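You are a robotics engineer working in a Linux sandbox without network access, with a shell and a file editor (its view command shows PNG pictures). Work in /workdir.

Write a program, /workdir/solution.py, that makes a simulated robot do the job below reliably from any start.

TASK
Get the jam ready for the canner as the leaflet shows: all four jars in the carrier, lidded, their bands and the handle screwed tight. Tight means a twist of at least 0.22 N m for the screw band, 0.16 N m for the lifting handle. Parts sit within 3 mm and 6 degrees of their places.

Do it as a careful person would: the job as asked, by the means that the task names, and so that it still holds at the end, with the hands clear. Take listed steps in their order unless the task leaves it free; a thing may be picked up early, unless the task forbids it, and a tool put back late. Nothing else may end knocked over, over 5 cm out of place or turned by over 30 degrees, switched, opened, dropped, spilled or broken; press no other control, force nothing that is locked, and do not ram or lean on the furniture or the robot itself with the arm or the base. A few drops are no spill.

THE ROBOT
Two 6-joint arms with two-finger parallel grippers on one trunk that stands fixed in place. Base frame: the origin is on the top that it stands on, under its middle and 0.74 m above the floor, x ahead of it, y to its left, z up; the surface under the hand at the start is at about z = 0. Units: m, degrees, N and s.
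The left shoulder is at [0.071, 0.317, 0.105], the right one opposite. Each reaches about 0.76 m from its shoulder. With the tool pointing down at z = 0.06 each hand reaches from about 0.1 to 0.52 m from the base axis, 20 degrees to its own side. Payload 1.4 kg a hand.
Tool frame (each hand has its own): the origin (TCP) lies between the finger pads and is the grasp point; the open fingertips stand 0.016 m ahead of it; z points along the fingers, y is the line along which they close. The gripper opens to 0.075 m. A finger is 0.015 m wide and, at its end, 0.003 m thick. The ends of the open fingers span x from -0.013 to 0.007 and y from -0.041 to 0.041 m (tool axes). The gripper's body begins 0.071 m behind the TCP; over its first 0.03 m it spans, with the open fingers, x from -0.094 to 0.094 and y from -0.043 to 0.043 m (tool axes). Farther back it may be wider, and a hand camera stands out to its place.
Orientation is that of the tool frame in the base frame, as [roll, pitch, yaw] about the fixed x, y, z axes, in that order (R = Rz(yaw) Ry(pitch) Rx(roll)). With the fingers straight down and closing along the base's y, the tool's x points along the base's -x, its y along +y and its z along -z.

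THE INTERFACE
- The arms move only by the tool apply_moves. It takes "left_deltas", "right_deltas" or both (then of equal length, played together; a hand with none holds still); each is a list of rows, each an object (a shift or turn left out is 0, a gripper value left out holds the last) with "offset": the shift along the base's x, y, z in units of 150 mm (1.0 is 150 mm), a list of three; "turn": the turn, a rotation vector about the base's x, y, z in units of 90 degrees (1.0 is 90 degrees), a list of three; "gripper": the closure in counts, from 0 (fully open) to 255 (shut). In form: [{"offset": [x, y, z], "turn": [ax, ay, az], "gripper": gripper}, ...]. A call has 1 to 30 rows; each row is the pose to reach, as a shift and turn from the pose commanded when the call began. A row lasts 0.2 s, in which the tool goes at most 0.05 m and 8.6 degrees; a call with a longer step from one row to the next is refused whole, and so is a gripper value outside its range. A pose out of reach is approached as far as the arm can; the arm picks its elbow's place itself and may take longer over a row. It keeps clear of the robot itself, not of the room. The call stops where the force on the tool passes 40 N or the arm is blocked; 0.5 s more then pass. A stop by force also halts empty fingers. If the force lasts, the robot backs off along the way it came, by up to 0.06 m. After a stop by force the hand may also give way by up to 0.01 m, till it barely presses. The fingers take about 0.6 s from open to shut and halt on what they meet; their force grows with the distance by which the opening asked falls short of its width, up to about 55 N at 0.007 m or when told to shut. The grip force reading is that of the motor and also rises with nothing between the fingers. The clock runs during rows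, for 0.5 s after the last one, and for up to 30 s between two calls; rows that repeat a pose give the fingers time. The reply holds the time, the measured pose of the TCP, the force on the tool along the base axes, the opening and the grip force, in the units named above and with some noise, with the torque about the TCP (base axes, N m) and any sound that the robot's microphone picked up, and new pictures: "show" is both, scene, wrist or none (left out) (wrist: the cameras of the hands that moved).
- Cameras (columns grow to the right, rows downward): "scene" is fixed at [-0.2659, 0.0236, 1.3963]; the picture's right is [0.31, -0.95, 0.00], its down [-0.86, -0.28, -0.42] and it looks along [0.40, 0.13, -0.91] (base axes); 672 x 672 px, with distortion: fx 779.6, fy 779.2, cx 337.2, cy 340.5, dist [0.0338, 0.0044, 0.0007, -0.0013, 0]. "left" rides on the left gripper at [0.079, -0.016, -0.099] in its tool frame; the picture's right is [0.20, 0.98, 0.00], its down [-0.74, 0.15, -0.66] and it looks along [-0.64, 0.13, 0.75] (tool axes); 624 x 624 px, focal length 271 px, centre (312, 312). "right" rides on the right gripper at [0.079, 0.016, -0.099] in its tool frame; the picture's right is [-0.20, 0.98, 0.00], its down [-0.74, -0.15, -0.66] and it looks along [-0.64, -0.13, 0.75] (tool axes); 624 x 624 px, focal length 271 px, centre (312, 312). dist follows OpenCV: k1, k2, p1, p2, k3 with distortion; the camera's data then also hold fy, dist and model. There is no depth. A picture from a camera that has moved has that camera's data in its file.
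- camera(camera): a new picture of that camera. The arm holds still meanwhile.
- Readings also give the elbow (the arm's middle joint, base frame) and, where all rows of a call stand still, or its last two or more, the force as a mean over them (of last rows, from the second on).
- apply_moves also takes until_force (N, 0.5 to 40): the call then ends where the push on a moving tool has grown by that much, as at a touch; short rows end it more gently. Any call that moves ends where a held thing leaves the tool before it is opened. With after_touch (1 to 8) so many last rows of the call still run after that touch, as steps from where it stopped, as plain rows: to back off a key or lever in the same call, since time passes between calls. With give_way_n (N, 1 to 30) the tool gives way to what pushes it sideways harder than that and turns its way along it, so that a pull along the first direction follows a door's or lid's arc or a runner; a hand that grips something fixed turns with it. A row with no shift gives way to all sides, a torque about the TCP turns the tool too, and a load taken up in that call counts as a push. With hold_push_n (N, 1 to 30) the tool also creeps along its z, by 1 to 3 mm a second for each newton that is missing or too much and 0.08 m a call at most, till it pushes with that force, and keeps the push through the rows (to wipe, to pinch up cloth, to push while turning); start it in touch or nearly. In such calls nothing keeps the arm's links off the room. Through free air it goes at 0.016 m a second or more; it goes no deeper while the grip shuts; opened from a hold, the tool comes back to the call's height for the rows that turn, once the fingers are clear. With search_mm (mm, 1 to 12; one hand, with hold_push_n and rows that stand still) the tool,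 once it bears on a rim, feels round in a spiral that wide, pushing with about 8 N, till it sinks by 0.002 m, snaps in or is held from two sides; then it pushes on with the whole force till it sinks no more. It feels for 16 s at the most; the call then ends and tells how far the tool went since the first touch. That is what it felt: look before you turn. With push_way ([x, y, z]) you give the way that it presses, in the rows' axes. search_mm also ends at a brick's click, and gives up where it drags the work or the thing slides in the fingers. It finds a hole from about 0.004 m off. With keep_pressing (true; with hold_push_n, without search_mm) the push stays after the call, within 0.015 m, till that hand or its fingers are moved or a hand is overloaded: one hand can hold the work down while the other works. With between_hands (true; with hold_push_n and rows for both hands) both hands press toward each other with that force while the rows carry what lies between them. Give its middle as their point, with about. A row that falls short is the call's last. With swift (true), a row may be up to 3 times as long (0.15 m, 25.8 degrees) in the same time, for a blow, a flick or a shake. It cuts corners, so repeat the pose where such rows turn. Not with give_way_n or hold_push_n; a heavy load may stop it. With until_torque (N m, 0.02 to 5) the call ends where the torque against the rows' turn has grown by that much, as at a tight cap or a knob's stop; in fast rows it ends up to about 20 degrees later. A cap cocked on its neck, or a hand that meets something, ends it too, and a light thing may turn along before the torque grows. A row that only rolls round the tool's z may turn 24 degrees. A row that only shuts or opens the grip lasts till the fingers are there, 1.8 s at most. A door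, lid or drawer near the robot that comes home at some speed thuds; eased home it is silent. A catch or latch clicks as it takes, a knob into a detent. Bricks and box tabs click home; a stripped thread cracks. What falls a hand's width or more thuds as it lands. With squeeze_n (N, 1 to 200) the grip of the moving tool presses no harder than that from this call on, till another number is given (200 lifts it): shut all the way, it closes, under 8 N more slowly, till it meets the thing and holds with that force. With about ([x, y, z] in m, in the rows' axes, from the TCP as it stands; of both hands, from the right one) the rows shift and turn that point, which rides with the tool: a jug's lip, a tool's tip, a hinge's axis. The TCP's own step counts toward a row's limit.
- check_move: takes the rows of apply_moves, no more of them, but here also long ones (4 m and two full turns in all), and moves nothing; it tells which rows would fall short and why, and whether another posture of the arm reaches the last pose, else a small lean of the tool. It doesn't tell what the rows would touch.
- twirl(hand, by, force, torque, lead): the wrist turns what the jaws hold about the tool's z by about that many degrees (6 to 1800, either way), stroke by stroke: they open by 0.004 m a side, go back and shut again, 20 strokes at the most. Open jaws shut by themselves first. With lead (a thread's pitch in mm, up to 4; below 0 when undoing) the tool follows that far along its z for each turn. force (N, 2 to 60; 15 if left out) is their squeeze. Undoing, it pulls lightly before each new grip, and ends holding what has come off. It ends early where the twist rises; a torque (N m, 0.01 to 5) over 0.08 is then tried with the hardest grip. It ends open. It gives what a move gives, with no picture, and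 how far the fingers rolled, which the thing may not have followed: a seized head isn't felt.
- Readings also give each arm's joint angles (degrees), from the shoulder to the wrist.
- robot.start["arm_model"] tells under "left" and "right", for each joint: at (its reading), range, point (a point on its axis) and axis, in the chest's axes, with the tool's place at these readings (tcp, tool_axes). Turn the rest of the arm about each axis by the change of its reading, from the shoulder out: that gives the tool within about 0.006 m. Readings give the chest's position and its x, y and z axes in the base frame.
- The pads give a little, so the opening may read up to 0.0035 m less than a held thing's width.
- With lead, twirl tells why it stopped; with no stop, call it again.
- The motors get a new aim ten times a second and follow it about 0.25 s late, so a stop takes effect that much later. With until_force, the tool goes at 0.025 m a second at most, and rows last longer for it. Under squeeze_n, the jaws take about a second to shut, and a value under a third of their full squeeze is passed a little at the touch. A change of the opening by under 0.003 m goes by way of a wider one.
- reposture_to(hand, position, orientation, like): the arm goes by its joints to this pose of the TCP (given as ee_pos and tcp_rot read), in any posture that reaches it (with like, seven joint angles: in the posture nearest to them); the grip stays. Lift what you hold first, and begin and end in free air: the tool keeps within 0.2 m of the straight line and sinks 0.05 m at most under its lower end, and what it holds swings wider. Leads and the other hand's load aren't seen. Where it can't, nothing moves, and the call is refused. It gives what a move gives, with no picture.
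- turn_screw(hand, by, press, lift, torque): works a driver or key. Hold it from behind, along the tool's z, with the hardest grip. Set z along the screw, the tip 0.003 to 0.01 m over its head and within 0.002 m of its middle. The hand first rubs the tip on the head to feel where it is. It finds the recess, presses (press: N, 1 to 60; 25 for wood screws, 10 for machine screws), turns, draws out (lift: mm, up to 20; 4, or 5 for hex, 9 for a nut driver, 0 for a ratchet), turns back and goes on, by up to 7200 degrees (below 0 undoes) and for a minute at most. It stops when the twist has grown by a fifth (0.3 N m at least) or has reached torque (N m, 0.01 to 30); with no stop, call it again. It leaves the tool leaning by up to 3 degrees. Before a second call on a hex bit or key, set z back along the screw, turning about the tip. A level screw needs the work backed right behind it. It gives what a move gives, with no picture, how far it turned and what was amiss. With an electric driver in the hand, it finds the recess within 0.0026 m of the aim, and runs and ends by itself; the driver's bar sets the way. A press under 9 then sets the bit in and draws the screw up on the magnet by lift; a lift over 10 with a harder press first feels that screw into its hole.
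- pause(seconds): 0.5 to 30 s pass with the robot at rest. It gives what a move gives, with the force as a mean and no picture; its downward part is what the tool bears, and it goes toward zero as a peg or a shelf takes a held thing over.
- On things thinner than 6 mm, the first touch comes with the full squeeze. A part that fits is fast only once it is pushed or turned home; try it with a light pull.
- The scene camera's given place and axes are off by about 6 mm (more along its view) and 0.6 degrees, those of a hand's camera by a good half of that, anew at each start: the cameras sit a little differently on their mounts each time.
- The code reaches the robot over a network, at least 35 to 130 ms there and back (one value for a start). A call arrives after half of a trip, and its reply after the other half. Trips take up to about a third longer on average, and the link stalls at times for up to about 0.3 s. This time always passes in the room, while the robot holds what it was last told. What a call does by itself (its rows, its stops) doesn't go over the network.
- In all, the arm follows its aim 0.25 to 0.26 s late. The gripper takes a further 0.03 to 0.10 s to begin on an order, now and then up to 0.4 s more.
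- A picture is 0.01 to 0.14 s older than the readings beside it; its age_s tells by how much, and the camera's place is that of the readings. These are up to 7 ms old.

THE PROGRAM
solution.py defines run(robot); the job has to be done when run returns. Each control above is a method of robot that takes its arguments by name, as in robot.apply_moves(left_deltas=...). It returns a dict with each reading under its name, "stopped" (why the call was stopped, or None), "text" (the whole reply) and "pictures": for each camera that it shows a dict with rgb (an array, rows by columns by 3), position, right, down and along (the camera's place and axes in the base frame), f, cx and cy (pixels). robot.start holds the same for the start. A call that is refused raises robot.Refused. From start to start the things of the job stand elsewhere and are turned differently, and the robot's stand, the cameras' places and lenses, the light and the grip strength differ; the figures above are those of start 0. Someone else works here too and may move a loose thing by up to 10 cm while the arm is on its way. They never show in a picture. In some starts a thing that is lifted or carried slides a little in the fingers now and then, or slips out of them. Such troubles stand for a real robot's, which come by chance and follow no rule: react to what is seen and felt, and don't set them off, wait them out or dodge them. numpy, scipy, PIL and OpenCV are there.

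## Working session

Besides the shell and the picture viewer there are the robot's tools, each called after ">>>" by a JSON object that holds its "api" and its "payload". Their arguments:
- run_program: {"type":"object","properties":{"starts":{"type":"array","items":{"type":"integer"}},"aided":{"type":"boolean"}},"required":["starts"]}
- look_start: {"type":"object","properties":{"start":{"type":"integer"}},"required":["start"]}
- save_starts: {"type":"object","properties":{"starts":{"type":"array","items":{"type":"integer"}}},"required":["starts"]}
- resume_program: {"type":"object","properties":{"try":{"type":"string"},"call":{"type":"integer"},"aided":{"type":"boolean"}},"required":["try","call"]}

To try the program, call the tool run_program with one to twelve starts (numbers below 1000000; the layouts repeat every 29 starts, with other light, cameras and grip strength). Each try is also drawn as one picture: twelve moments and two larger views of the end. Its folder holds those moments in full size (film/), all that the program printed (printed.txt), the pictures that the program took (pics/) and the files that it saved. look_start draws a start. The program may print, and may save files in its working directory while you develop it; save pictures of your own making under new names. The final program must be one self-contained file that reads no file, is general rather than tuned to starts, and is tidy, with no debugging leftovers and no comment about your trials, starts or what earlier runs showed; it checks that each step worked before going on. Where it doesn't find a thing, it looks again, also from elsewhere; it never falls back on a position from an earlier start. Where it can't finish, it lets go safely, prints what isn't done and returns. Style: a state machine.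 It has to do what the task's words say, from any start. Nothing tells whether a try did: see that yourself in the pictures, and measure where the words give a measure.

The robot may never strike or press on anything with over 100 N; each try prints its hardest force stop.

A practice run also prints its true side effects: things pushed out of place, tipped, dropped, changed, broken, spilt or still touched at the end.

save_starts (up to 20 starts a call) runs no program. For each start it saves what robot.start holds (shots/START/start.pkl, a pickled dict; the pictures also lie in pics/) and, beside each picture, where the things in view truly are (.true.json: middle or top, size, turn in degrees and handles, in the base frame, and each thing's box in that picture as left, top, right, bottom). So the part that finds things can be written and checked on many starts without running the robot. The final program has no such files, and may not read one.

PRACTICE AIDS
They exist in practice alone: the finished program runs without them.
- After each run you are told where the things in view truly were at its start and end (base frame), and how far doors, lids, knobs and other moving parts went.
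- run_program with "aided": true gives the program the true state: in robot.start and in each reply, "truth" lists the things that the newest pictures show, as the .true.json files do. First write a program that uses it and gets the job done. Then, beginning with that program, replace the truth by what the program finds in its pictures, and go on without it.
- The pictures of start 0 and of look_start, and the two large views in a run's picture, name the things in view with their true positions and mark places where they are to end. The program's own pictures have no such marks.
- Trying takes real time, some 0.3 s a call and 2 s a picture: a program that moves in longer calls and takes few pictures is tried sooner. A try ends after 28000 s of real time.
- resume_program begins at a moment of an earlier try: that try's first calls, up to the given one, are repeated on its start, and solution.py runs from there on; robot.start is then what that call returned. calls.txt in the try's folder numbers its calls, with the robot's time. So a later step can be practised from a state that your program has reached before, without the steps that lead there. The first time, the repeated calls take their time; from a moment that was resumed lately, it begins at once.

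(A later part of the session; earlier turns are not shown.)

```bash
cd /workdir/runs/039_start1056; cat printed.txt; ls; ls pics | wc -l; ls film; grep -n -i "block\|reach\|stopp" calls.txt | head -40; sed -n 1,5p calls.txt | cut -c1-300
```

```text
approach: the lid isn't where it was
approach: the lid isn't where it was
recover: the right arm was stopped: stopped in row 20 (right hand): the arm was blocked; the commanded pose is now the measured one
approach: the lid isn't where it was
approach: the lid isn't where it was
recover: the right arm was stopped: stopped in row 18 (right hand): the arm was blocked; the commanded pose is now the measured one
approach: the lid isn't where it was
approach: the lid isn't where it was
recover: the right arm was stopped: stopped in row 19 (right hand): the arm was blocked; the commanded pose is now the measured one
approach: the lid isn't where it was
approach: the lid isn't where it was
recover: the right arm was stopped: stopped in row 18 (right hand): the arm was blocked; the commanded pose is now the measured one
approach: the lid isn't where it was
recover: the right arm was stopped: stopped in row 17 (right hand): the arm was blocked; the commanded pose is now the measured one
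approach: the lid isn't where it was
recover: the right arm was stopped: stopped in row 14 (right hand): the arm was blocked; the commanded pose is now the measured one
approach: the lid isn't where it was
carry: the carrier isn't seen where it was
carry: the carrier isn't seen where it was
regrip: the left arm was stopped: out of reach
The handle may not be screwed tight.
refit: no clear route for the left arm
The handle may not be screwed tight.
refit: no clear route for the left arm
The handle may not be screwed tight.
refit: no clear route for the left arm
Not done: a handle may not sit right
calls.txt
film
film.png
pics
printed.txt
solution.py
320
00_0s.png
01_45s.png
02_104s.png
03_159s.png
04_231s.png
05_368s.png
06_509s.png
07_779s.png
08_911s.png
09_1064s.png
10_1310s.png
11_1469s.png
1 2.2 s apply_moves
2 4.4 s apply_moves
3 9.6 s apply_moves
4 10.6 s apply_moves
5 15.8 s apply_moves
```

View /workdir/runs/039_start1056/film.png

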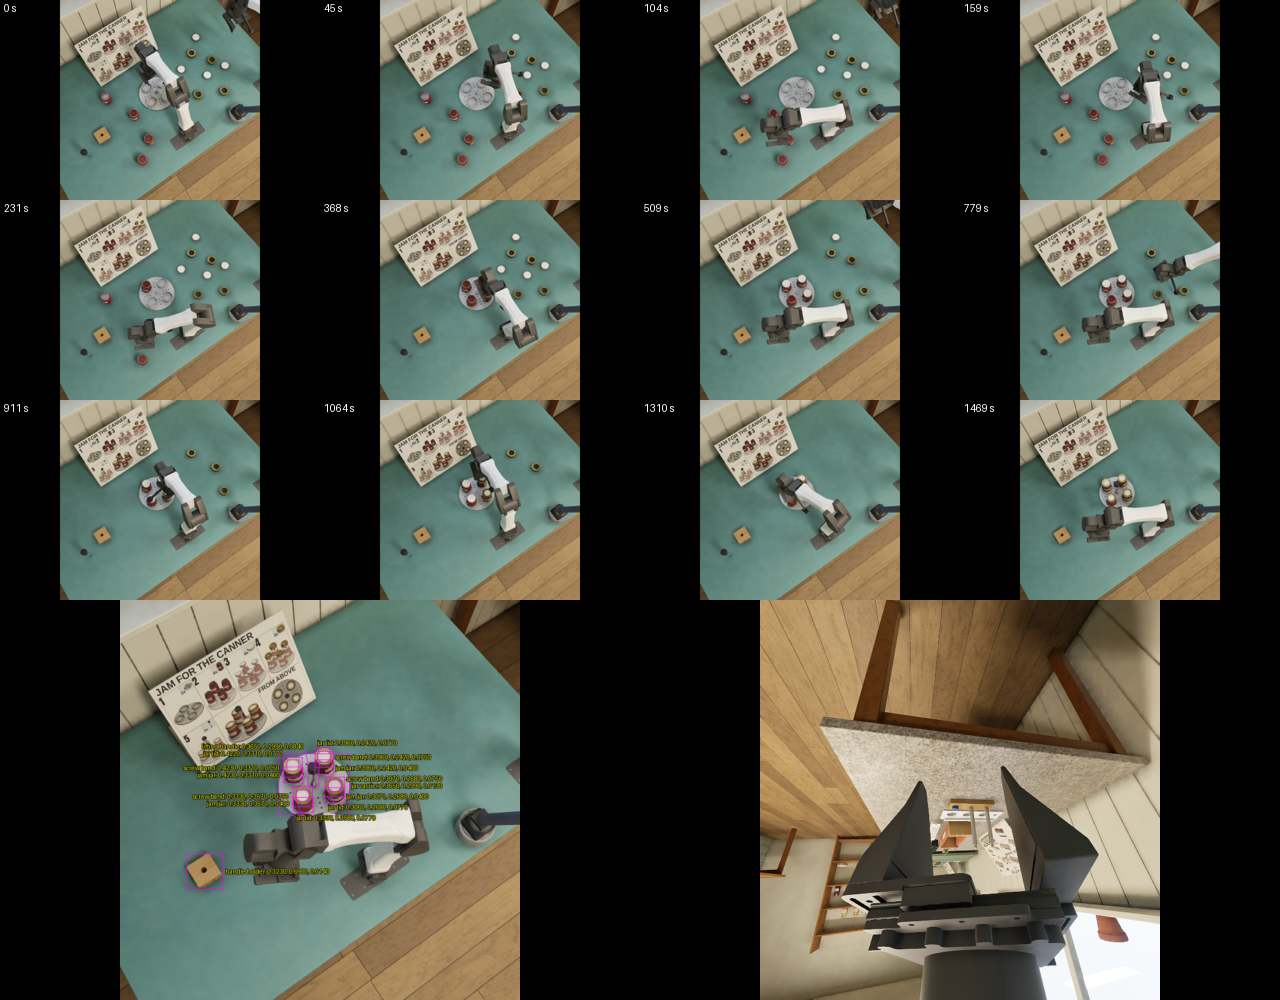

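```bash
cd /workdir/dev; sed -n 1275,1695p ../solution.py
```

```text
# ---------------------------------------------------------------- the job

MOST_ATTEMPTS, MOST_TROUBLES, MOST_ERRANDS, MOST_MAPS = 4, 30, 70, 3
MOST_IDLE_TWIST, MOST_SLIDE = 0.25, 0.008
STILL_ROWS = 4      # the arm comes to rest before a picture


class Job:
    """The state machine: each state is a method that returns the next one."""

    def __init__(self, robot):
        self.robot, self.world = robot, World(robot)
        self.planner = Planner(self.world)
        self.errand, self.active, self.doubts = None, None, []
        self.troubles = self.errands = self.surveys = self.maps = self.given_up = 0
        self.calibrated = False

    def run(self):
        state, last_resorts = self.start, iter([self.set_down, self.withdraw, self.report])
        while state:
            try:
                state = state()
            except (Trouble, self.robot.Refused) as trouble:
                print(f"{state.__name__}: {trouble}")
                self.troubles += 1
                self.planner.liked_roll = rad([0, 50, -50][self.troubles % 3])
                state = self.recover if self.troubles < MOST_TROUBLES + 2 * MOST_ATTEMPTS else next(last_resorts)

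    # -- moving and looking

    def travel(self, arm, stance, **options):
        """Go to a stance by a clear route; the other arm makes way first."""
        world = self.world
        if self.active not in (None, arm):
            self.park()
        self.active = arm
        way = self.planner.route(arm, stance_of(arm, *arm.pose()), stance, world.held and (world.held, *world.in_hand()))
        if way is None:
            raise NoRoute(f"no clear route for the {arm.name} arm")
        world.belief.loosen(arm.errors[6:9], [0.0004] * 3)
        return arm.follow(way, **options)

    def park(self):
        self.travel(self.active, np.array([0.25, rad(65) * self.active.side, 0.24, 0, rad(25)]))
        self.active = None

    def observe(self, arm, reply):
        view = View(arm, reply["pictures"][arm.name])
        self.world.find_carrier(view)
        if self.calibrated and not self.world.held:
            self.world.map_table(view)
        return view

    def look_from(self, arm, stance):
        return self.observe(arm, self.travel(arm, stance, hold=STILL_ROWS, show="wrist"))

    def glance(self, arm, point, roll, **options):
        """Look at a point of the table from a lookout; None if no route leads there."""
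        try:
            return self.look_from(arm, self.planner.lookout(arm, point, roll, **options))
        except NoRoute:
            return None

    def rise(self, arm, height, **options):
        """Go straight up by that much, or as far as the arm reaches, and look."""
        stance = stance_of(arm, *arm.pose())
        pose = pose_of(arm, raised(arm, stance, stance[2] + height, spare=-0.5))
        return self.observe(arm, arm.line(*pose, hold=STILL_ROWS, show="wrist", **options))

    def tour(self, roll):
        """The views in which the two hands see the whole table, one after another."""
        for arm in sorted(self.world.arms, key=lambda arm: arm is not self.active):
            for radius, angle in ((0.2, -60), (0.55, -45), (0.55, 0), (0.2, 0), (0.2, 60), (0.55, 45)):
                yield self.glance(arm, arm.base + polar(radius, rad(angle) * arm.side + roll / 3), roll, height=0.25)

    def pose_for(self, foot, turned=0.0):
        """The tool's pose that has the held part with its foot there, and turned on clockwise by that much."""
        (offset, turn), height = self.world.in_hand(), self.world.held.grip_height
        axes = about(2, self.errand.place_heading - turned) @ about(1, self.errand.tip) @ turn.T
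        return foot + UP * height - axes @ (offset + turn[:, 2] * height), axes

    def holds(self, arm, kind):
        return abs(arm.width - 2 * kind.radius + 0.001) < 0.004

    def shut_on(self, arm, kind, squeeze):
        arm.shut(squeeze)
        if not self.holds(arm, kind):
            raise Trouble(f"the jaws didn't close on the {kind.name}")

    def open_gently(self, arm, width):
        """Stop pressing, and only then open the jaws."""
        self.world.held = None
        arm.line(*arm.pose(), rows=2, wrench=np.zeros(6))
        arm.open(width)

    def hopeful(self):
        """Whether the errand is worth another attempt."""
        return self.errand.attempts < MOST_ATTEMPTS * (2 if self.errand.thing.kind.thread else 1) and self.troubles < MOST_TROUBLES

    def off_seat(self):
        """How far the held part is beside its target."""
        return at(self.world.carried(*self.errand.arm.pose())[0] - self.planner.target(self.errand), 0)

    def give_up(self, errand, doubt):
        """Leave a part on its seat as it is, and go on with the others."""
        self.doubts.append(f"a {errand.thing.kind.name} {doubt}")
        self.world.seated[errand.thing.kind].add(errand.seat)
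        return self.choose

    def turn(self, angle, press=0.0, side=0.0, pace=rad(5)):
        """Turn the hand clockwise about the seated part's axis; with a press, that screws the part on."""
        errand, arm, kind = self.errand, self.errand.arm, self.errand.thing.kind
        foot = at(self.planner.target(errand), self.world.carried(*arm.pose())[0][2] if press else errand.level())
        path = arm.joints(*self.pose_for(foot, np.linspace(0, angle, int(abs(angle) / pace) + 2 if angle else 6)[1:]))
        errand.place_heading -= angle
        errand.turned += max(angle, 0) if press else 0
        arm.follow(path, seat_wrench(arm, kind, path[-1], press, side), hold=0)

    # -- states: finding things

    def start(self):
        for arm in self.world.arms:
            position, _ = arm.pose()
            arm.line(at(position, 0.21), attitude(bearing(position - arm.base), rad(25)))
        for self.active in self.world.arms:
            self.park()
        return self.seek_carrier

    def seek_carrier(self):
        for roll in rad([0, 50, -50]):
            if any(self.world.carrier_seen_in for _ in self.tour(roll)):
                return self.calibrate
        print("The carrier is nowhere to be seen.")
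        return self.finish

    def calibrate(self):
        """Each hand looks at the carrier from several sides, which shows the errors of its arm."""
        for arm in sorted(self.world.arms, key=lambda arm: span(self.world.centre() - arm.base)):
            for roll, lean in ((0, None), (65, None), (0, rad(34)), (-65, None), (0, rad(9))):
                self.glance(arm, self.world.centre(), rad(roll), lean=lean)
        if not self.world.attuned:
            raise Trouble("the carrier's dots weren't made out")
        self.calibrated = True
        return self.survey

    def survey(self):
        """Look the table over; while parts are missing, again from other sides."""
        for roll in rad([0, 55, -55]):
            for _ in self.tour(roll):
                if self.surveys and not self.world.missing():
                    return self.choose
            self.surveys += 1
            self.world.find_leaflet()
            if not self.world.missing():
                break
            self.world.seeks_fallen = True
        self.given_up = self.world.missing()
        return self.choose

    def choose(self):
        kind = next((kind for kind in PARTS if self.world.empty_seats(kind)), None)
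        self.errand, self.errands = None, self.errands + 1
        if kind is None or self.troubles >= MOST_TROUBLES or self.errands > MOST_ERRANDS:
            return self.finish
        if self.world.missing() > self.given_up:
            return self.survey
        self.errand = self.planner.errand(kind)
        if self.errand:
            return self.approach
        print(f"No {kind.name} is in sight and within reach.")
        self.world.loose, self.maps = [], self.maps + 1
        self.planner.liked_roll, self.planner.clearance = 0.0, self.planner.clearance / 2
        return self.survey if self.maps < MOST_MAPS else self.finish

    # -- states: one errand

    def approach(self):
        """Go over the part and look, as it may have been moved; go lower and look till two looks agree."""
        errand, world = self.errand, self.world
        arm, thing, kind = errand.arm, errand.thing, errand.thing.kind
        planned, planned_axes = world.foot(thing), world.pose(thing)[1]
        arm.open(opening(kind))
        for low in (False, True, True, True):
            foot = world.foot(thing)
            position, axes = errand.pick_pose(foot + UP * clear_of(kind))
            world.belief.loosen(thing.index, [0.003, 0.003])
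            if low:
                view = self.observe(arm, arm.line(position, axes, hold=STILL_ROWS, show="wrist"))
            else:
                view = self.look_from(arm, raised(arm, stance_of(arm, position, axes), max(0.165, position[2] + 0.04)))
            hidden = low and thing.pointing is not None     # the hand may be in the way of a fallen part's picture
            if thing.seen_in is not view and not hidden:
                world.forget(thing)
                if world.missing() > self.given_up:
                    raise Trouble(f"the {kind.name} isn't where it was")
                return self.choose
            turned = norm(rotvec(world.pose(thing)[1] @ planned_axes.T))
            if span(world.foot(thing) - planned) > 0.012 or turned > rad(9) or not self.planner.can_grip(errand):
                return self.choose
            if low and span(world.foot(thing) - foot) < 0.003:
                break
        return self.grasp

    def grasp(self):
        errand, world = self.errand, self.world
        arm, kind = errand.arm, errand.thing.kind
        position, axes = errand.pick_pose(world.foot(errand.thing))
        arm.settle(position + UP * clear_of(kind), axes, (0.002, 0.002, 0.005))
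        arm.line(position, axes, step=0.008)
        arm.settle(position, axes, (0.0012, 0.0012, 0.0015))
        self.shut_on(arm, kind, kind.squeeze)
        world.take(arm, errand.thing)
        return self.regrip if errand.turned else self.lift

    def lift(self):
        arm, kind = self.errand.arm, self.world.held
        self.world.find_held(self.rise(arm, LIFT, step=0.005, wrench=[0, 0, kind.weight, 0, 0, 0]))
        return self.carry

    def carry(self):
        errand, world, arm, planned = self.errand, self.world, self.errand.arm, self.planner.target(self.errand)
        errand.placed = False
        view = self.look_from(arm, stance_of(arm, *self.pose_for(planned + UP * errand.hover())))
        if not self.holds(arm, world.held):
            raise Trouble(f"the {world.held.name} has left the hand")
        world.find_held(view)
        unseen = errand.seat is not None and not errand.attempts and not world.dots_seen(view)
        if unseen or span(self.planner.target(errand) - planned) > 0.012:
            raise Trouble("the carrier isn't seen where it was")
        return self.place

    def place(self):
        """Set the part down with a light press; its height tells whether it has gone in.

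        After a miss, aim a little nearer or farther, the way in which the camera judges least well.
        """
        errand, world, arm = self.errand, self.world, self.errand.arm
        target = self.planner.target(errand) + polar((0, 0, 0.002, -0.002)[errand.misses % 4], errand.place_heading)
        above = self.pose_for(target + UP * (errand.hover() - 0.007))
        arm.line(*above, step=0.004)
        arm.settle(*above, (0.0007, 0.0007, 0.003) if errand.spot is None else (0.003,) * 3)
        arm.line(*self.pose_for(target + UP * (errand.hover() - 0.013)), step=0.003, hold=0)
        arm.line(*self.pose_for(target - UP * 0.001), step=0.003, rows=3, wrench=[0, 0, -3, 0, 0, 0])
        if errand.spot is None and world.carried(*arm.pose())[0][2] > target[2] + 0.005:
            errand.misses += 1
            raise Trouble(f"the {world.held.name} doesn't go in")
        errand.placed = True
        return self.engage if errand.stroke else self.release

    def engage(self):
        """Turn the part back on its thread to where the stroke begins, and grip it hard."""
        errand = self.errand
        self.turn(min(errand.place_heading - errand.stroke[0], 0), press=3)
        self.shut_on(errand.arm, errand.thing.kind, 200)
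        return self.screw

    def screw(self):
        """One stroke of the free run."""
        errand, thread = self.errand, self.errand.thing.kind.thread
        self.turn(0, thread.press)
        self.turn(min(errand.place_heading - errand.stroke[1], errand.run_left()), thread.press)
        self.turn(0)
        return self.tug

    def tug(self):
        """The handle would topple if let go before its thread has caught: try it with a light pull."""
        errand, arm = self.errand, self.errand.arm
        if errand.thing.kind is HANDLE and not errand.caught:
            position, axes = arm.pose()
            arm.line(position + UP * 0.007, axes, step=0.003)
            if arm.pose()[0][2] > position[2] + 0.004:
                errand.turned, errand.misses = 0.0, errand.misses + 1
                raise Trouble("the handle's thread hasn't caught")
            errand.caught = True
            self.turn(0)
        return self.regrip

    def regrip(self):
        """Open, go back to where the next stroke begins and grip again."""
        errand, arm, kind = self.errand, self.errand.arm, self.errand.thing.kind
        firm = errand.run_left() < 3 * STEP
        arm.open(opening(kind))
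        self.world.hold(kind, UP * kind.pad, errand.lean)
        self.turn(errand.place_heading - (errand.firm_stroke if firm else errand.stroke)[0], pace=rad(7))
        self.shut_on(arm, kind, 200)
        return self.tighten if firm else self.screw

    def tighten(self):
        """One firm stroke, in short steps. In the first one the part still runs freely, which shows what the twist
        reads by itself at each heading; the part is tight once the twist stays well over that."""
        errand, arm, thread = self.errand, self.errand.arm, self.errand.thing.kind.thread
        self.world.belief.loosen(self.world.carrier, CREEP / 2)
        self.turn(0, 0.8 * thread.firm_press, 0.6 * errand.side)
        rises = []
        while errand.place_heading > errand.firm_stroke[1] + STEP / 2 and not errand.tight:
            self.turn(STEP, thread.firm_press, errand.side, pace=rad(3.5))
            step = round((errand.stroke[0] - errand.place_heading) / STEP)
            rises.append(arm.moment[2] - errand.idle_twists.setdefault(step, min(arm.moment[2], MOST_IDLE_TWIST)))
            errand.tight = max(sum(rises[-3:]) / 3, rises[-1] / 1.7) >= thread.tight
        self.turn(0, 0.8 * thread.firm_press)   # the side push goes first: without the press it would shift the carrier
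        self.turn(0)
        if norm(self.off_seat()) > MOST_SLIDE:
            raise Trouble("the carrier has slid")
        return self.release if errand.tight or errand.overrun() else self.regrip

    def release(self):
        self.open_gently(self.errand.arm, opening(self.errand.thing.kind))
        return self.check

    def check(self):
        """Draw the hand up and see that the part sits straight on its seat; in doubt, look from other sides too."""
        errand, arm, kind = self.errand, self.errand.arm, self.errand.thing.kind
        view, there, places = self.rise(arm, clear_of(kind) + 0.015, step=0.01), False, []
        if errand.seat is None:
            return self.choose
        for roll in (None, 50, -50):
            view = self.glance(arm, self.planner.target(errand), rad(roll)) if roll else view
            foot = at(self.planner.target(errand), kind.home if errand.tight else errand.level())
            if view is None or not (errand.tight or view.shows(kind, foot)):
                continue
            there, measured = True, view.measure(RIMS[kind], foot) if kind in RIMS else (foot, False)
            if measured and not measured[1]:
                places.clear()
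                break
            places += measured[:1] if measured else []
        if not there:
            print(f"The {kind.name} is not on its seat.")
        elif places or kind.thread and not errand.tight:
            doubt = "may sit crooked" if places else "may not be screwed tight"
            print(f"The {kind.name} {doubt}.")
            errand.thing = Thing(kind, self.world.belief.add([*places, foot][0][:2], [0.002, 0.002]), level=foot[2])
            return self.refit if self.hopeful() and not errand.overrun() else self.give_up(errand, doubt)
        else:
            self.world.seated[kind].add(errand.seat)
        return self.choose

    # -- states: when something is amiss, and the end

    def refit(self):
        """Go back to a part that sits crooked or loose, to place it anew or to screw it on further."""
        errand, arm, kind = self.errand, self.errand.arm, self.errand.thing.kind
        errand.pick_heading, errand.tight = errand.place_heading, False
        errand.attempts += 1
        over = errand.pick_pose(self.world.foot(errand.thing) + UP * clear_of(kind))
        view = self.look_from(arm, stance_of(arm, *over))
        if kind in RIMS and (measured := view.measure(RIMS[kind], self.world.foot(errand.thing))):
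            self.world.belief.x[errand.thing.index] = measured[0][:2]
        return self.grasp

    def recover(self):
        """After a trouble: screw on, or try again with the part in the hand, or put it down, or look for it."""
        errand, world = self.errand, self.world
        if errand is None or self.active is not errand.arm:
            if self.active:
                self.rise(self.active, 0.02)
            return self.finish if self.troubles >= MOST_TROUBLES else self.choose if self.calibrated else self.seek_carrier
        arm, kind = errand.arm, errand.thing.kind
        errand.attempts += 1
        self.planner.setbacks[kind, arm, errand.lean] += 1
        hopeful, holding = self.hopeful(), world.held and self.holds(arm, kind)
        if world.held and errand.turned:
            heading = np.mean(errand.stroke) + wrap(heading_and_lean(arm.pose()[1])[0] - np.mean(errand.stroke))
            errand.place_heading, errand.turned = heading, errand.turned - max(heading - errand.place_heading, 0)
            errand.side *= 0.94
            if holding and norm(self.off_seat()) > MOST_SLIDE:
                world.belief.x[world.carrier[:2]] += self.off_seat()[:2]
                world.belief.loosen(world.carrier, 2 * CREEP)
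            elif holding and hopeful:
                if errand.idle_twists and errand.attempts % 2:
                    return self.tighten
                errand.shorten_firm_stroke()
                self.turn(0)
                return self.tug
        elif holding:
            view = self.rise(arm, errand.hover(), step=0.005, wrench=[0, 0, kind.weight, 0, 0, 0])
            world.find_held(view)
            if hopeful and errand.seat is not None and not world.dots_seen(view):
                self.glance(arm, world.centre(), 0.0, lean=errand.lean, height=0.25)
            self.errand = self.planner.redirect(errand, to_seat=hopeful and errand.seat is not None)
            return self.carry
        world.seeks_fallen |= bool(world.held) and not holding
        self.open_gently(arm, opening(kind))
        if errand.placed and hopeful:
            return self.check
        self.errand, below = None, at(arm.pose()[0], 0)
        self.rise(arm, clear_of(kind) + 0.015, step=0.01)
        if errand.placed and errand.seat is not None:
            return self.give_up(errand, "may not sit right")
        self.glance(arm, below, self.planner.liked_roll)
        return self.choose

    def finish(self):
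        self.errand = None
        if self.active:
            self.park()
        return self.report

    def set_down(self):
        """When nothing else works: lower what the hand holds till it touches."""
        if self.world.held:
            position, axes = self.active.pose()
            self.active.line(position - UP * self.world.carried(position, axes)[0][2], axes, step=0.005, until_force=20)
        return self.withdraw

    def withdraw(self):
        if self.active:
            self.open_gently(self.active, FULL_OPENING)
            self.rise(self.active, 0.06)
        return self.report

    def report(self):
        left = [f"{len(self.world.empty_seats(kind))} {kind.name}(s) not in place"
                for kind in PARTS if self.world.empty_seats(kind)] + self.doubts
        print("Not done: " + ", ".join(left) if left else "The jam is ready for the canner.")


def run(robot):
    Job(robot).run()
```

```bash
cd /workdir/runs/039_start1056; ls pics | tr '\n' ' ' | sed 's/\.png//g; s/[0-9a-z_]*\.json//g' | fold -w 200; cat pics/$(ls pics | grep json | sed -n 60p); echo; awk '{print $1, $2, $4}' calls.txt | sed -n 100,240p | tr '\n' ';' | fold -w 220
```

```text
 000_left  000_right  000_scene  011_left  012_left  014_left  015_left  017_left  018_left  020_left  021_left  023_left  030_right  031_right  033_right  036_right  037_right  038_right  040_right  
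041_right  043_right  044_right  046_right  050_left  052_left  053_left  055_left  056_left  058_left  061_left  062_left  063_left  065_left  068_left  069_left  074_left  075_left  083_left  087_le
ft  088_left  093_left  095_left  106_left  109_left  111_left  114_left  116_left  125_left  128_left  129_left  136_left  138_left  151_left  154_left  155_left  165_left  166_left  173_left  177_le
ft  178_left  182_left  185_left  193_left  197_left  198_left  202_left  205_left  212_left  218_right  219_right  222_right  223_right  225_right  228_right  230_right  233_right  235_right  238_rig
ht  239_right  240_right  243_right  246_right  247_right  250_right  252_right  256_right  257_right  258_right  259_right  261_right  264_right  265_right  269_right  271_right  274_right  275_right
  276_right  277_right  279_right  283_right  284_right  287_right  289_right  292_right  293_right  296_right  299_right  302_right  303_right  306_right  308_right  311_right  312_right  313_right  
315_right  317_right  318_right  319_right  325_right  327_right  334_right  340_left  341_left  351_left  353_left  354_left  355_left  356_left  363_left  367_left  368_left  372_left  374_left  423
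_left  426_left  427_left  430_left  432_left  481_left  484_left  485_left  495_left  497_left  546_left  549_left  550_left  563_left  565_left  611_left  614_left  615_left  618_left  621_left  622
_left  623_left  624_left  644_left  647_left  650_left  654_left {"position": [0.2127, 0.066, 0.1223], "right": [0.649, 0.7574, -0.072], "down": [0.4833, -0.3373, 0.8079], "along": [0.5876, -0.559, -0.585], "f": 270.7, "cx": 312.0, "cy": 312.0, "age_s": 0.049}
100 323.6 apply_moves;101 325.6 apply_moves;102 327.6 apply_moves;103 329.4 apply_moves;104 331.6 apply_moves;105 336.9 apply_moves;106 340.1 apply_moves;107 341.6 apply_moves;108 343.6 apply_moves;109 345.7 apply_moves;
110 347.6 apply_moves;111 349.6 apply_moves;112 351.6 apply_moves;113 353.7 apply_moves;114 354.9 apply_moves;115 357.1 apply_moves;116 358.5 apply_moves;117 359.5 apply_moves;118 362.3 apply_moves;119 368.2 apply_moves;
120 373.0 apply_moves;121 376.6 apply_moves;122 378.5 apply_moves;123 380.5 apply_moves;124 382.5 apply_moves;125 384.5 apply_moves;126 386.5 apply_moves;127 388.5 apply_moves;128 390.5 apply_moves;129 392.7 apply_moves;
130 394.9 apply_moves;131 399.7 apply_moves;132 401.2 apply_moves;133 403.2 apply_moves;134 404.2 apply_moves;135 405.8 apply_moves;136 407.2 apply_moves;137 408.2 apply_moves;138 410.4 apply_moves;139 414.9 apply_moves;
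140 420.1 apply_moves;141 420.9 apply_moves;142 424.4 apply_moves;143 426.3 apply_moves;144 428.3 apply_moves;145 430.5 apply_moves;146 432.7 apply_moves;147 437.9 apply_moves;148 439.5 apply_moves;149 441.0 apply_moves;
150 443.0 apply_moves;151 445.0 apply_moves;152 446.0 apply_moves;153 447.6 apply_moves;154 449.0 apply_moves;155 450.0 apply_moves;156 452.2 apply_moves;157 455.5 apply_moves;158 460.7 apply_moves;159 463.5 apply_moves;
160 466.1 apply_moves;161 467.8 apply_moves;162 469.8 apply_moves;163 472.1 apply_moves;164 474.4 apply_moves;165 479.6 apply_moves;166 483.4 apply_moves;167 484.9 apply_moves;168 486.9 apply_moves;169 488.1 apply_moves;
170 489.7 apply_moves;171 491.1 apply_moves;172 492.1 apply_moves;173 494.3 apply_moves;174 497.4 apply_moves;175 502.6 apply_moves;176 503.8 apply_moves;177 508.9 apply_moves;178 512.5 apply_moves;179 515.6 apply_moves;
180 517.2 apply_moves;181 518.0 apply_moves;182 520.2 apply_moves;183 525.5 apply_moves;184 528.6 apply_moves;185 532.8 apply_moves;186 534.6 apply_moves;187 535.4 apply_moves;188 537.2 apply_moves;189 542.8 apply_moves;
190 543.6 reposture_to;191 544.4 reposture_to;192 546.2 apply_moves;193 549.2 apply_moves;194 553.7 apply_moves;195 555.5 apply_moves;196 556.3 apply_moves;197 558.1 apply_moves;198 562.5 apply_moves;199 566.9 apply_move
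s;200 569.7 apply_moves;201 574.3 apply_moves;202 576.1 apply_moves;203 576.9 apply_moves;204 578.9 apply_moves;205 584.2 apply_moves;206 585.0 reposture_to;207 585.8 reposture_to;208 587.6 apply_moves;209 590.2 apply_mo
ves;210 594.5 apply_moves;211 596.3 apply_moves;212 597.1 apply_moves;213 598.9 apply_moves;214 603.6 apply_moves;215 608.6 apply_moves;216 612.3 apply_moves;217 615.7 apply_moves;218 620.4 apply_moves;219 622.1 apply_mo
ves;220 622.9 apply_moves;221 624.6 apply_moves;222 629.9 apply_moves;223 630.7 reposture_to;224 631.5 reposture_to;225 633.3 apply_moves;226 635.9 apply_moves;227 640.3 apply_moves;228 642.0 apply_moves;229 642.8 apply_
moves;230 644.4 apply_moves;231 649.3 apply_moves;232 654.6 apply_moves;233 658.3 apply_moves;234 660.8 apply_moves;235 665.7 apply_moves;236 667.3 apply_moves;237 668.1 apply_moves;238 669.7 apply_moves;239 674.8 apply_
moves;240 675.7 reposture_to;
```

```bash
cd /workdir/dev; sed -n 1,445p ../solution.py
```

```text
"""Get the jam ready for the canner: jars into the carrier, lids on, bands and handle screwed tight.

The hand cameras find the parts and, on the carrier's pattern of dots, the errors of the arms.
A state machine then fetches one part after another, places it, screws it on and checks it.
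Lengths are in metres, angles in radians, forces in newtons.
"""
import re
from collections import Counter
from contextlib import suppress
from dataclasses import dataclass, field, replace
from itertools import product

import cv2
import numpy as np
from scipy.spatial.transform import Rotation

rad, deg, norm = np.radians, np.degrees, np.linalg.norm
UP = np.array([0.0, 0.0, 1.0])
DOWN = np.diag([-1.0, 1.0, -1.0])


# ---------------------------------------------------------------- geometry (single values or arrays of them)

def about(axis, angle):
    """The rotation about the base's x (0), y (1) or z (2)."""
    i, j = (axis + 1) % 3, (axis + 2) % 3
    matrix = np.zeros(np.shape(angle) + (3, 3))
    matrix[..., axis, axis] = 1
    matrix[..., i, i] = matrix[..., j, j] = np.cos(angle)
    matrix[..., j, i], matrix[..., i, j] = np.sin(angle), -np.sin(angle)
    return matrix


def rot(vector):
    return Rotation.from_rotvec(np.array(vector, float)).as_matrix()


def rotvec(matrix):
    return Rotation.from_matrix(matrix).as_rotvec()


def undo(matrix):
    return np.swapaxes(matrix, -1, -2)


def apply(matrix, vector):
    return (matrix @ np.asarray(vector)[..., None])[..., 0]


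def vector(x, y, z):
    return np.stack(np.broadcast_arrays(x, y, z), -1).astype(float)


def at(point, z):
    return vector(point[..., 0], point[..., 1], z)


def polar(radius, angle, z=0.0):
    return vector(radius * np.cos(angle), radius * np.sin(angle), z)


def bearing(point):
    return np.arctan2(point[..., 1], point[..., 0])


def span(point):
    return np.hypot(point[..., 0], point[..., 1])


def wrap(angle):
    return (angle + np.pi) % (2 * np.pi) - np.pi


def attitude(heading, lean):
    """Tool axes with a level line of closing, the fingers leaning toward the heading."""
    return about(2, heading) @ about(1, -np.asarray(lean)) @ DOWN


def heading_and_lean(axes):
    heading = bearing(axes[..., 1]) - np.pi / 2
    return heading, np.arctan2((axes[..., 2] * polar(1, heading)).sum(-1), -axes[..., 2, 2])


# ---------------------------------------------------------------- the arms' build

LOW, HIGH = rad([-148, -88, 2, -88, -88, -118]), rad([148, 118, 175, 88, 88, 118])
BACKLASH = rad([0.16, 0.05, 0.05, 0.05, 0.05, 0.05])
STIFFNESS = np.array([80.0, 80.0, 80.0, 10.0, 10.0, 10.0])
MOST_STRAIN = rad([8.8, 8.8, 8.8, 27.5, 27.5, 27.5])    # an aim farther beyond a joint's angle counts as a block, ...
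MOST_LAG, LAG_PER_NEWTON = 0.045, 0.0036                # ... and so does one farther beyond the TCP
SAG = 0.00045       # how far the readings sink for each newton that the hand presses down
WRIST = np.array([0.044, 0.0, 0.1663])
FULL_OPENING = 0.075
MAST = ((0, 0, 0.056, 0.075), (0, 0, 0.042, 1))     # as upright cylinders: x, y, radius and height


def chain(base, q):
    """Shoulder, elbow, forearm's end, wrist and TCP, and the tool's axes, for joint angles q."""
    axes = about(2, q[..., 0])
    shoulder = base + axes @ [0.02, 0, 0.105]
    axes = axes @ about(1, q[..., 1])
    elbow = shoulder + axes[..., 2] * 0.264
    axes = axes @ about(1, q[..., 2] - np.pi / 2)
    forearm = elbow + axes @ [0.245, 0, 0.06]
    axes = axes @ about(1, q[..., 3] - np.pi / 2)
    wrist = forearm - axes[..., 2] * 0.074
    axes = axes @ about(0, q[..., 4]) @ about(2, q[..., 5]) @ DOWN
    return (shoulder, elbow, forearm, wrist, wrist + axes @ WRIST), axes


def forward(base, q):
    points, axes = chain(base, q)
    return points[-1], axes


def inverse(base, position, axes):
    """Joint angles for a tool pose; where it is too far, those of the arm stretched out toward it."""
    wrist = position - axes @ WRIST - base
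    swing = bearing(wrist)
    local = about(2, -swing) @ axes @ DOWN
    pitch = np.arctan2(local[..., 0, 2], local[..., 2, 2])
    out, up = span(wrist) - 0.02 + 0.074 * np.sin(pitch), wrist[..., 2] - 0.105 + 0.074 * np.cos(pitch)
    upper, lower = 0.264, np.hypot(0.245, 0.06)
    cosine = (out ** 2 + up ** 2 - upper ** 2 - lower ** 2) / (2 * upper * lower)
    bend = np.arccos(np.clip(cosine, -1, np.cos(rad(4))))
    shoulder = np.arctan2(out, up) - np.arctan2(lower * np.sin(bend), upper + lower * np.cos(bend))
    elbow = bend + np.arctan2(0.06, 0.245)
    return np.stack([swing, shoulder, elbow, np.pi + pitch - shoulder - elbow,
                     np.arcsin(np.clip(-local[..., 1, 2], -1, 1)), np.arctan2(local[..., 1, 0], local[..., 1, 1])], -1)


def friction_lag(base, q, way):
    """How far each joint trails an aim that goes that way; the shoulder lifts the harder the farther the arm is out."""
    _, elbow, _, wrist, _ = chain(base, q)[0]
    lifting = max(0.75 + 3.5 * (span(wrist - base) + span(elbow - base) / 2 - 0.3), 0.4)
    return rad([0.27, lifting if way[1] < 0 else 0.66, 0.7, 0.65, 0.63, 0.63])


def margin(q):
    """Degrees left to the nearest joint limit or to a stretched elbow."""
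    return deg(np.minimum(np.minimum(q - LOW, HIGH - q).min(-1), (q[..., 2] - rad(22)) / 2))


# ---------------------------------------------------------------- the things of the job

@dataclass(frozen=True)
class Thread:
    """How a part is screwed on."""
    pitch: float
    free_run: float     # the turn that ends shortly before it seats
    press: float        # while it runs freely
    firm_press: float   # for the last twist, when this press and ...
    side: float         # ... this push against the pocket's wall keep what is below from turning along
    tight: float        # how much the twist must rise over that of the free run


@dataclass(frozen=True)
class Kind:
    """A round thing. Heights count from its foot."""
    name: str
    rings: tuple            # (radius, height) of the circles that make its outline
    colour: str
    contrast: tuple         # weights of red, green and blue that set it, or each circle, off from what lies behind
    backdrop: tuple = ("table",)
    cover: float = 0        # the least share of its top that shows its colour
    grip_height: float = 0  # where the pads take it ...
    pad: float = 0          # ... and with which part, counted from the TCP toward the fingertips
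    squeeze: float = 0
    weight: float = 0
    entry: float = 0        # the height of its foot on the carrier where it begins to engage ...
    rest: float = 0         # ... where it comes to rest ...
    home: float = 0         # ... and where it is at the end
    topple: float = 0       # how far it is tipped when it has fallen over ...
    profile: tuple = ()     # ... and the circles that make its shape then
    thread: Thread = None

    @property
    def radius(self):
        return max(radius for radius, _ in self.rings)

    @property
    def height(self):
        return max(height for _, height in self.rings)

    def fallen(self, place):
        """Its foot and axes when it lies on its side, from the x and y of its gripped middle and the way that it points."""
        axes = about(2, place[2]) @ about(1, self.topple)
        return at(place, self.radius) - axes[:, 2] * self.grip_height, axes


CARRIER = Kind("carrier", ((0.1045, 0.0017), (0.1045, 0.0037)), "grey", (1, -0.5, -0.5))
JAR = Kind("jar", ((0.0258, 0.002), (0.0267, 0.050), (0.0225, 0.070)), "red", (1, -1, 0), ("table", "wood"),
           cover=0.35, grip_height=0.044, pad=0.004, squeeze=30, weight=1.5, entry=0.022, rest=0.005, home=0.005,
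           topple=rad(90), profile=((0.0262, 0.001), (0.0267, 0.051), (0.0225, 0.057), (0.0225, 0.070)))
LID = Kind("lid", ((0.022, 0.0078), (0.022, 0.0142)), "white", ((-0.25, 0.6, 0), (0.5, 0.2, 0)),
           cover=0.65, grip_height=0.012, pad=0.0125, squeeze=15, entry=0.075, rest=0.0695, home=0.0695)
BAND = Kind("band", ((0.0255, 0.0), (0.0258, 0.0195), (0.0245, 0.021)), "gold", (0.5, 0.5, -1),
            cover=0.25, grip_height=0.013, pad=0.008, squeeze=20, entry=0.0845, rest=0.0705, home=0.065,
            thread=Thread(0.004, rad(430), press=20, firm_press=27.5, side=21.5, tight=0.2))
HANDLE = Kind("handle", ((0.016, 0.1075), (0.016, 0.1205), (0.013, 0.124)), "black", (0, -0.6, 0), ("table", "wood", "red"),
              cover=0.4, grip_height=0.113, pad=0.004, squeeze=30, entry=0.026, rest=0.022, home=0.018,
              topple=rad(85), profile=((0.007, 0), (0.007, 0.026), (0.004, 0.027), (0.004, 0.1), (0.016, 0.108), (0.016, 0.123)),
              thread=Thread(0.001, rad(1380), press=10, firm_press=14, side=0, tight=0.18))
PARTS = (JAR, LID, BAND, HANDLE)
RIMS = {LID: LID, BAND: replace(BAND, rings=((0.0258, 0.0185), (0.0254, 0.021)), contrast=(0.8, 0.1, -0.7))}   # as seen on a jar
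POCKET_CIRCLE, POCKET_TOP, COLLAR_HEIGHT = 0.066, 0.022, 0.0258
DOTS = np.array([polar(radius, k * np.pi / 2, 0.005) for k in range(4) for radius in (0.040, 0.056, 0.072)])
LEAFLET_WIDTH, LEAFLET_HEIGHT, LEAFLET_LEAN = 0.42, 0.27, rad(22)


class Trouble(Exception):
    """A step didn't work."""


class NoRoute(Trouble):
    """An arm can't get to where it should go."""


class Belief:
    """An extended Kalman filter over the arms' errors and the places of things."""

    def __init__(self):
        self.x, self.cov = np.zeros(0), np.zeros((0, 0))

    def add(self, values, sigmas):
        index = np.arange(len(self.x), len(self.x) + len(values))
        self.x = np.r_[self.x, values]
        self.cov = np.pad(self.cov, (0, len(values)))
        self.reset(index, values, sigmas)
        return index

    def reset(self, index, values, sigmas):
        self.x[index] = values
        self.cov[index, :] = self.cov[:, index] = 0
        self.loosen(index, sigmas)

    def loosen(self, index, sigmas):
        self.cov[index, index] += np.square(sigmas)

    def update(self, index, residual, gate=np.inf, play=0.0):
        """Fit residual(states), scaled to unit noise, unless that takes a step of over `gate` sigmas.

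        With play, the states may have changed by that much since they were last fitted.
        """
        x, cov, probes = self.x, self.cov.copy(), np.vstack([np.zeros(len(self.x)), 1e-6 * np.eye(len(self.x))[index]])
        cov[index, index] += np.square(play)
        for _ in range(4):
            r = residual(x + probes)
            jac = (r[1:] - r[0]).T / 1e-6
            cross = cov[:, index] @ jac.T
            weight = np.linalg.inv(jac @ cross[index] + np.eye(len(jac)))
            pull = weight @ (jac @ (x - self.x)[index] - r[0])
            x = self.x + cross @ pull
        if not pull @ jac @ (x - self.x)[index] <= gate ** 2:
            return False
        cov -= cross @ weight @ cross.T
        self.x, self.cov = x, (cov + cov.T) / 2
        return True


class Arm:
    """One arm: where it truly is, given its readings and their estimated errors, and how to move it."""

    def __init__(self, robot, name, belief):
        self.robot, self.name, self.belief = robot, name, belief
        self.side = 1 if name == "left" else -1
        self.base = np.array([0.06, 0.3 * self.side, 0.0])
        self.home = inverse(self.base, np.array([0.398, 0.295 * self.side, 0.12]), DOWN)
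        self.other, self.q, self.slack, self.wrench = None, None, np.zeros(6), np.zeros(6)
        self.read(robot.start)
        self.aim, self.table_colour = self.q, np.float32([100, 139, 134])
        position, axes = forward(self.base, self.q)
        picture = robot.start["pictures"][name]
        self.mount = (axes.T @ (picture["position"] - position),
                      axes.T @ np.array([picture["right"], picture["down"], picture["along"]]).T)
        # Joint offsets, a shift of the whole arm, the camera's shift and turn on its mount, and the arm's sag as a tilt.
        self.errors = belief.add(rad([0, 0.7, *[0] * 14, -0.8]),
                                 np.r_[rad([0.6, 0.6, 0.8, 2.5, 2.5, 4]), [0.003] * 6, rad([0.35] * 3), rad([0.3, 0.5])])
        # What these leave unexplained in the newest picture: a shift and a turn of the hand.
        self.jitter = belief.add(np.zeros(6), np.zeros(6))

    def read(self, reply):
        self.reading = {"position": reply[self.name + "_ee_pos"], "orientation": reply[self.name + "_tcp_rot"],
                        "like": reply[self.name + "_joint angles"]}
        axes = Rotation.from_euler("xyz", self.reading["orientation"], degrees=True).as_matrix()
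        q = inverse(self.base, np.array(self.reading["position"]), axes)
        if self.q is not None:
            self.slack = np.clip(self.slack - (q - self.q) / 2, -BACKLASH, BACKLASH)
        self.q = q
        self.width = reply[self.name + "_grip_width"]
        self.force, self.moment = np.array(reply[self.name + "_ft_force"]), np.array(reply[self.name + "_moment"])
        return reply

    def footing(self, x=None):
        """The joints' offsets, and the tilt and shift of the whole arm. At home the tool is off by the shift's error alone."""
        errors = (self.belief.x if x is None else x)[..., self.errors]
        tilt, home = about(0, errors[..., 15]) @ about(1, errors[..., 16]), forward(self.base, self.home + errors[..., :6])[0]
        return errors[..., :6], tilt, forward(self.base, self.home)[0] + errors[..., 6:9] - apply(tilt, home)

    def pose(self, q=None, x=None):
        offsets, tilt, shift = self.footing(x)
        position, axes = forward(self.base, (self.q + self.slack if q is None else q) + offsets)
        return apply(tilt, position) + shift, tilt @ axes

    def joints(self, position, axes):
        offsets, tilt, shift = self.footing()
        return inverse(self.base, (position - shift) @ tilt, tilt.T @ axes) - offsets

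    def jacobian(self, q):
        position, axes = self.pose(q[..., None, :] + 1e-5 * np.vstack([np.zeros(6), np.eye(6)]))
        turns = (axes @ undo(axes[..., :1, :, :]))[..., [2, 0, 1], [1, 2, 0]]
        return undo(np.concatenate([position - position[..., :1, :], turns], -1)[..., 1:, :]) / 1e-5

    def strain(self, q, wrench):
        """How far beyond q the soft joints must aim for the tool to exert that force and torque."""
        return apply(undo(self.jacobian(q)), wrench) / STIFFNESS if wrench.any() else np.zeros(6)

    def neutral(self):
        """The aim that keeps up the wrench and urges no joint on."""
        return self.q + self.strain(self.q, self.wrench)

    def play(self, aims, show="none", gripper=None, **options):
        """Send joint aims as rows of tool poses."""
        aims = np.clip(aims, LOW, HIGH)
        for first in range(0, len(aims), 22):
            part, (start, axes) = aims[first:first + 22], forward(self.base, self.aim)
            rows = [{"offset": ((p - start) / 0.15).tolist(), "turn": (rotvec(turn @ axes.T) / rad(90)).tolist()}
                    for p, turn in zip(*forward(self.base, part))]
            if gripper is not None:
                rows[-1]["gripper"] = gripper
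            reply = self.read(self.robot.apply_moves(**{self.name + "_deltas": rows}, **options,
                                                     show=show if first + 22 >= len(aims) else "none"))
            short = re.search(r"out of reach.*?row (\d+)", reply["text"])
            self.aim = part[int(short[1]) - 1 if short else -1]
            if reply["stopped"] or short:
                for arm in (self, self.other):
                    arm.relax(reply)
                raise Trouble(f"the {self.name} arm was stopped: {reply['stopped'] or 'out of reach'}")
        return reply

    def relax(self, reply):
        """Make the pose that the arm is in its aim. A stop has done about that already, for both arms."""
        self.read(reply)
        if reply["stopped"]:
            self.aim = self.q
        self.wrench, present = np.zeros(6), self.q
        with suppress(self.robot.Refused):
            self.read(self.robot.reposture_to(hand=self.name, **self.reading))
            self.aim = present

    def follow(self, path, wrench=None, hold=2, **options):
        """Go along joint angles, leading each joint by its friction and blending over to a new wrench."""
        if margin(path).min() < min(margin(self.q), 0) - 3:
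            raise Trouble(f"out of the {self.name} arm's reach")
        wrench = self.wrench if wrench is None else np.asarray(wrench, float)
        lead = self.aim - self.neutral()
        way = np.clip(lead / friction_lag(self.base, self.q, lead), -1, 1)
        aims, last = [self.aim], self.q + self.slack
        for q, part in zip(path, np.arange(1, len(path) + 1) / len(path)):
            moved = abs(q - last) > rad(0.12)
            way, last = np.where(moved, np.sign(q - last), way), np.where(moved, q, last)
            aim = q + self.strain(q, self.wrench + part * (wrench - self.wrench))
            aim += way * (friction_lag(self.base, q, way) + BACKLASH)
            positions, axes = forward(self.base, np.array([aims[-1], aim]))
            count = int(max(norm(positions[1] - positions[0]) / 0.045, norm(rotvec(axes[1] @ axes[0].T)) / rad(7.8))) + 1
            aims.extend(np.linspace(aims[-1], aim, count + 1)[1:])
        self.wrench = wrench
        return self.play(aims[1:] + aims[-1:] * hold, **options)

    def line(self, position, axes, step=0.015, rows=1, **options):
        start, turn = self.pose()
        twist = rotvec(axes @ turn.T)
        count = max(int(max(norm(position - start) / step, norm(twist) / rad(6))) + 1, rows)
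        parts = np.arange(1, count + 1)[:, None] / count
        return self.follow(self.joints(start + parts * (position - start), rot(parts * twist) @ turn), **options)

    def settle(self, position, axes, within):
        """Nudge as few joints as will do till the tool is at this pose; sticking ones get a harder nudge."""
        extra = rad([0.19, 0.2, 0.1, 0.05, 0.02, 0.02])
        scale = 1 / np.r_[within, rad([1.0, 1.0, 4.0])]
        for _ in range(6):
            now, turn = self.pose()
            error = np.r_[position - now, rotvec(axes @ turn.T)] * scale
            if (abs(error) < [1, 1, 1, 1.5, 1.5, 1.5]).all():
                return
            before, jac = self.q, self.jacobian(self.q) * scale[:, None]
            scatter = ((jac * rad([0.15, 0.3, 0.35, 0.2, 0.13, 0.15])) ** 2).sum(0)
            choices = np.array(list(product((False, True), repeat=6))[1:])
            steps = np.linalg.pinv(jac * choices[:, None]) @ error
            best = (((steps @ jac.T - error) ** 2).sum(1) + choices @ scatter).argmin()
            chosen, step = choices[best], steps[best] * choices[best]
            goal = self.neutral() + chosen * self.slack + step
            nudge = goal + np.sign(step) * (friction_lag(self.base, self.q, step) + extra)
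            self.play([self.aim + part * (nudge - self.aim) for part in (0.5, 0.8, 1, 1, 1, 1)] + [goal])
            extra = extra + rad(0.2) * (abs(self.q - before) < 0.3 * abs(step))

    def open(self, width=FULL_OPENING):
        self.play([self.aim], gripper=round(255 * (1 - width / FULL_OPENING)))

    def shut(self, squeeze):
        self.play([self.neutral()] * 2, gripper=255, squeeze_n=squeeze)


# ---------------------------------------------------------------- seeing

CELL = 0.004
GRID = vector(*np.meshgrid(np.arange(-0.04, 0.8, CELL), np.arange(-0.9, 0.9, CELL), indexing="ij"), 0)
SIDES = polar(1, np.arange(48) * np.pi / 24)[:, :2]
EDGE_SPREAD = 0.35


def finger_corners(width, side):
    """The corners of one finger, in tool axes."""
    return np.array([[x, side * (width / 2 + y), z] for x, z, thickness in
                     ((0.007, 0.016, 0.004), (-0.009, 0.016, 0.004), (0.008, -0.071, 0.025), (-0.094, -0.071, 0.012))
                     for y in (0, thickness)])


def smooth(cells, size):
    return cv2.GaussianBlur(cells, (0, 0), size / CELL)


@dataclass
class Marks:
    """Points of a thing, and for each a line in the picture on which it was seen."""
    points: np.ndarray
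    normals: np.ndarray
    offsets: np.ndarray
    noise: float
    on_outline: bool


class View:
    """One picture of a hand camera, with its colours taken against that of the table."""

    def __init__(self, arm, picture):
        self.arm, self.q = arm, arm.q + arm.slack
        arm.belief.reset(arm.jitter, np.zeros(6), [0.0004] * 3 + [0.0015] * 3)
        self.focal, self.centre = picture["f"], np.array([picture["cx"], picture["cy"]]) - 0.5
        rgb = cv2.GaussianBlur(picture["rgb"].astype(np.float32), (0, 0), 0.7) + 4
        red, green, blue = rgb[::4, ::4].reshape(-1, 3).T
        teal = (green > 1.2 * red) & (blue > 1.15 * red) & (green > 60)
        if teal.mean() > 0.03:
            arm.table_colour = np.array([np.median(channel[teal]) for channel in (red, green, blue)], np.float32)
        self.rgb = rgb / arm.table_colour * np.float32([0.72, 1, 0.98])
```

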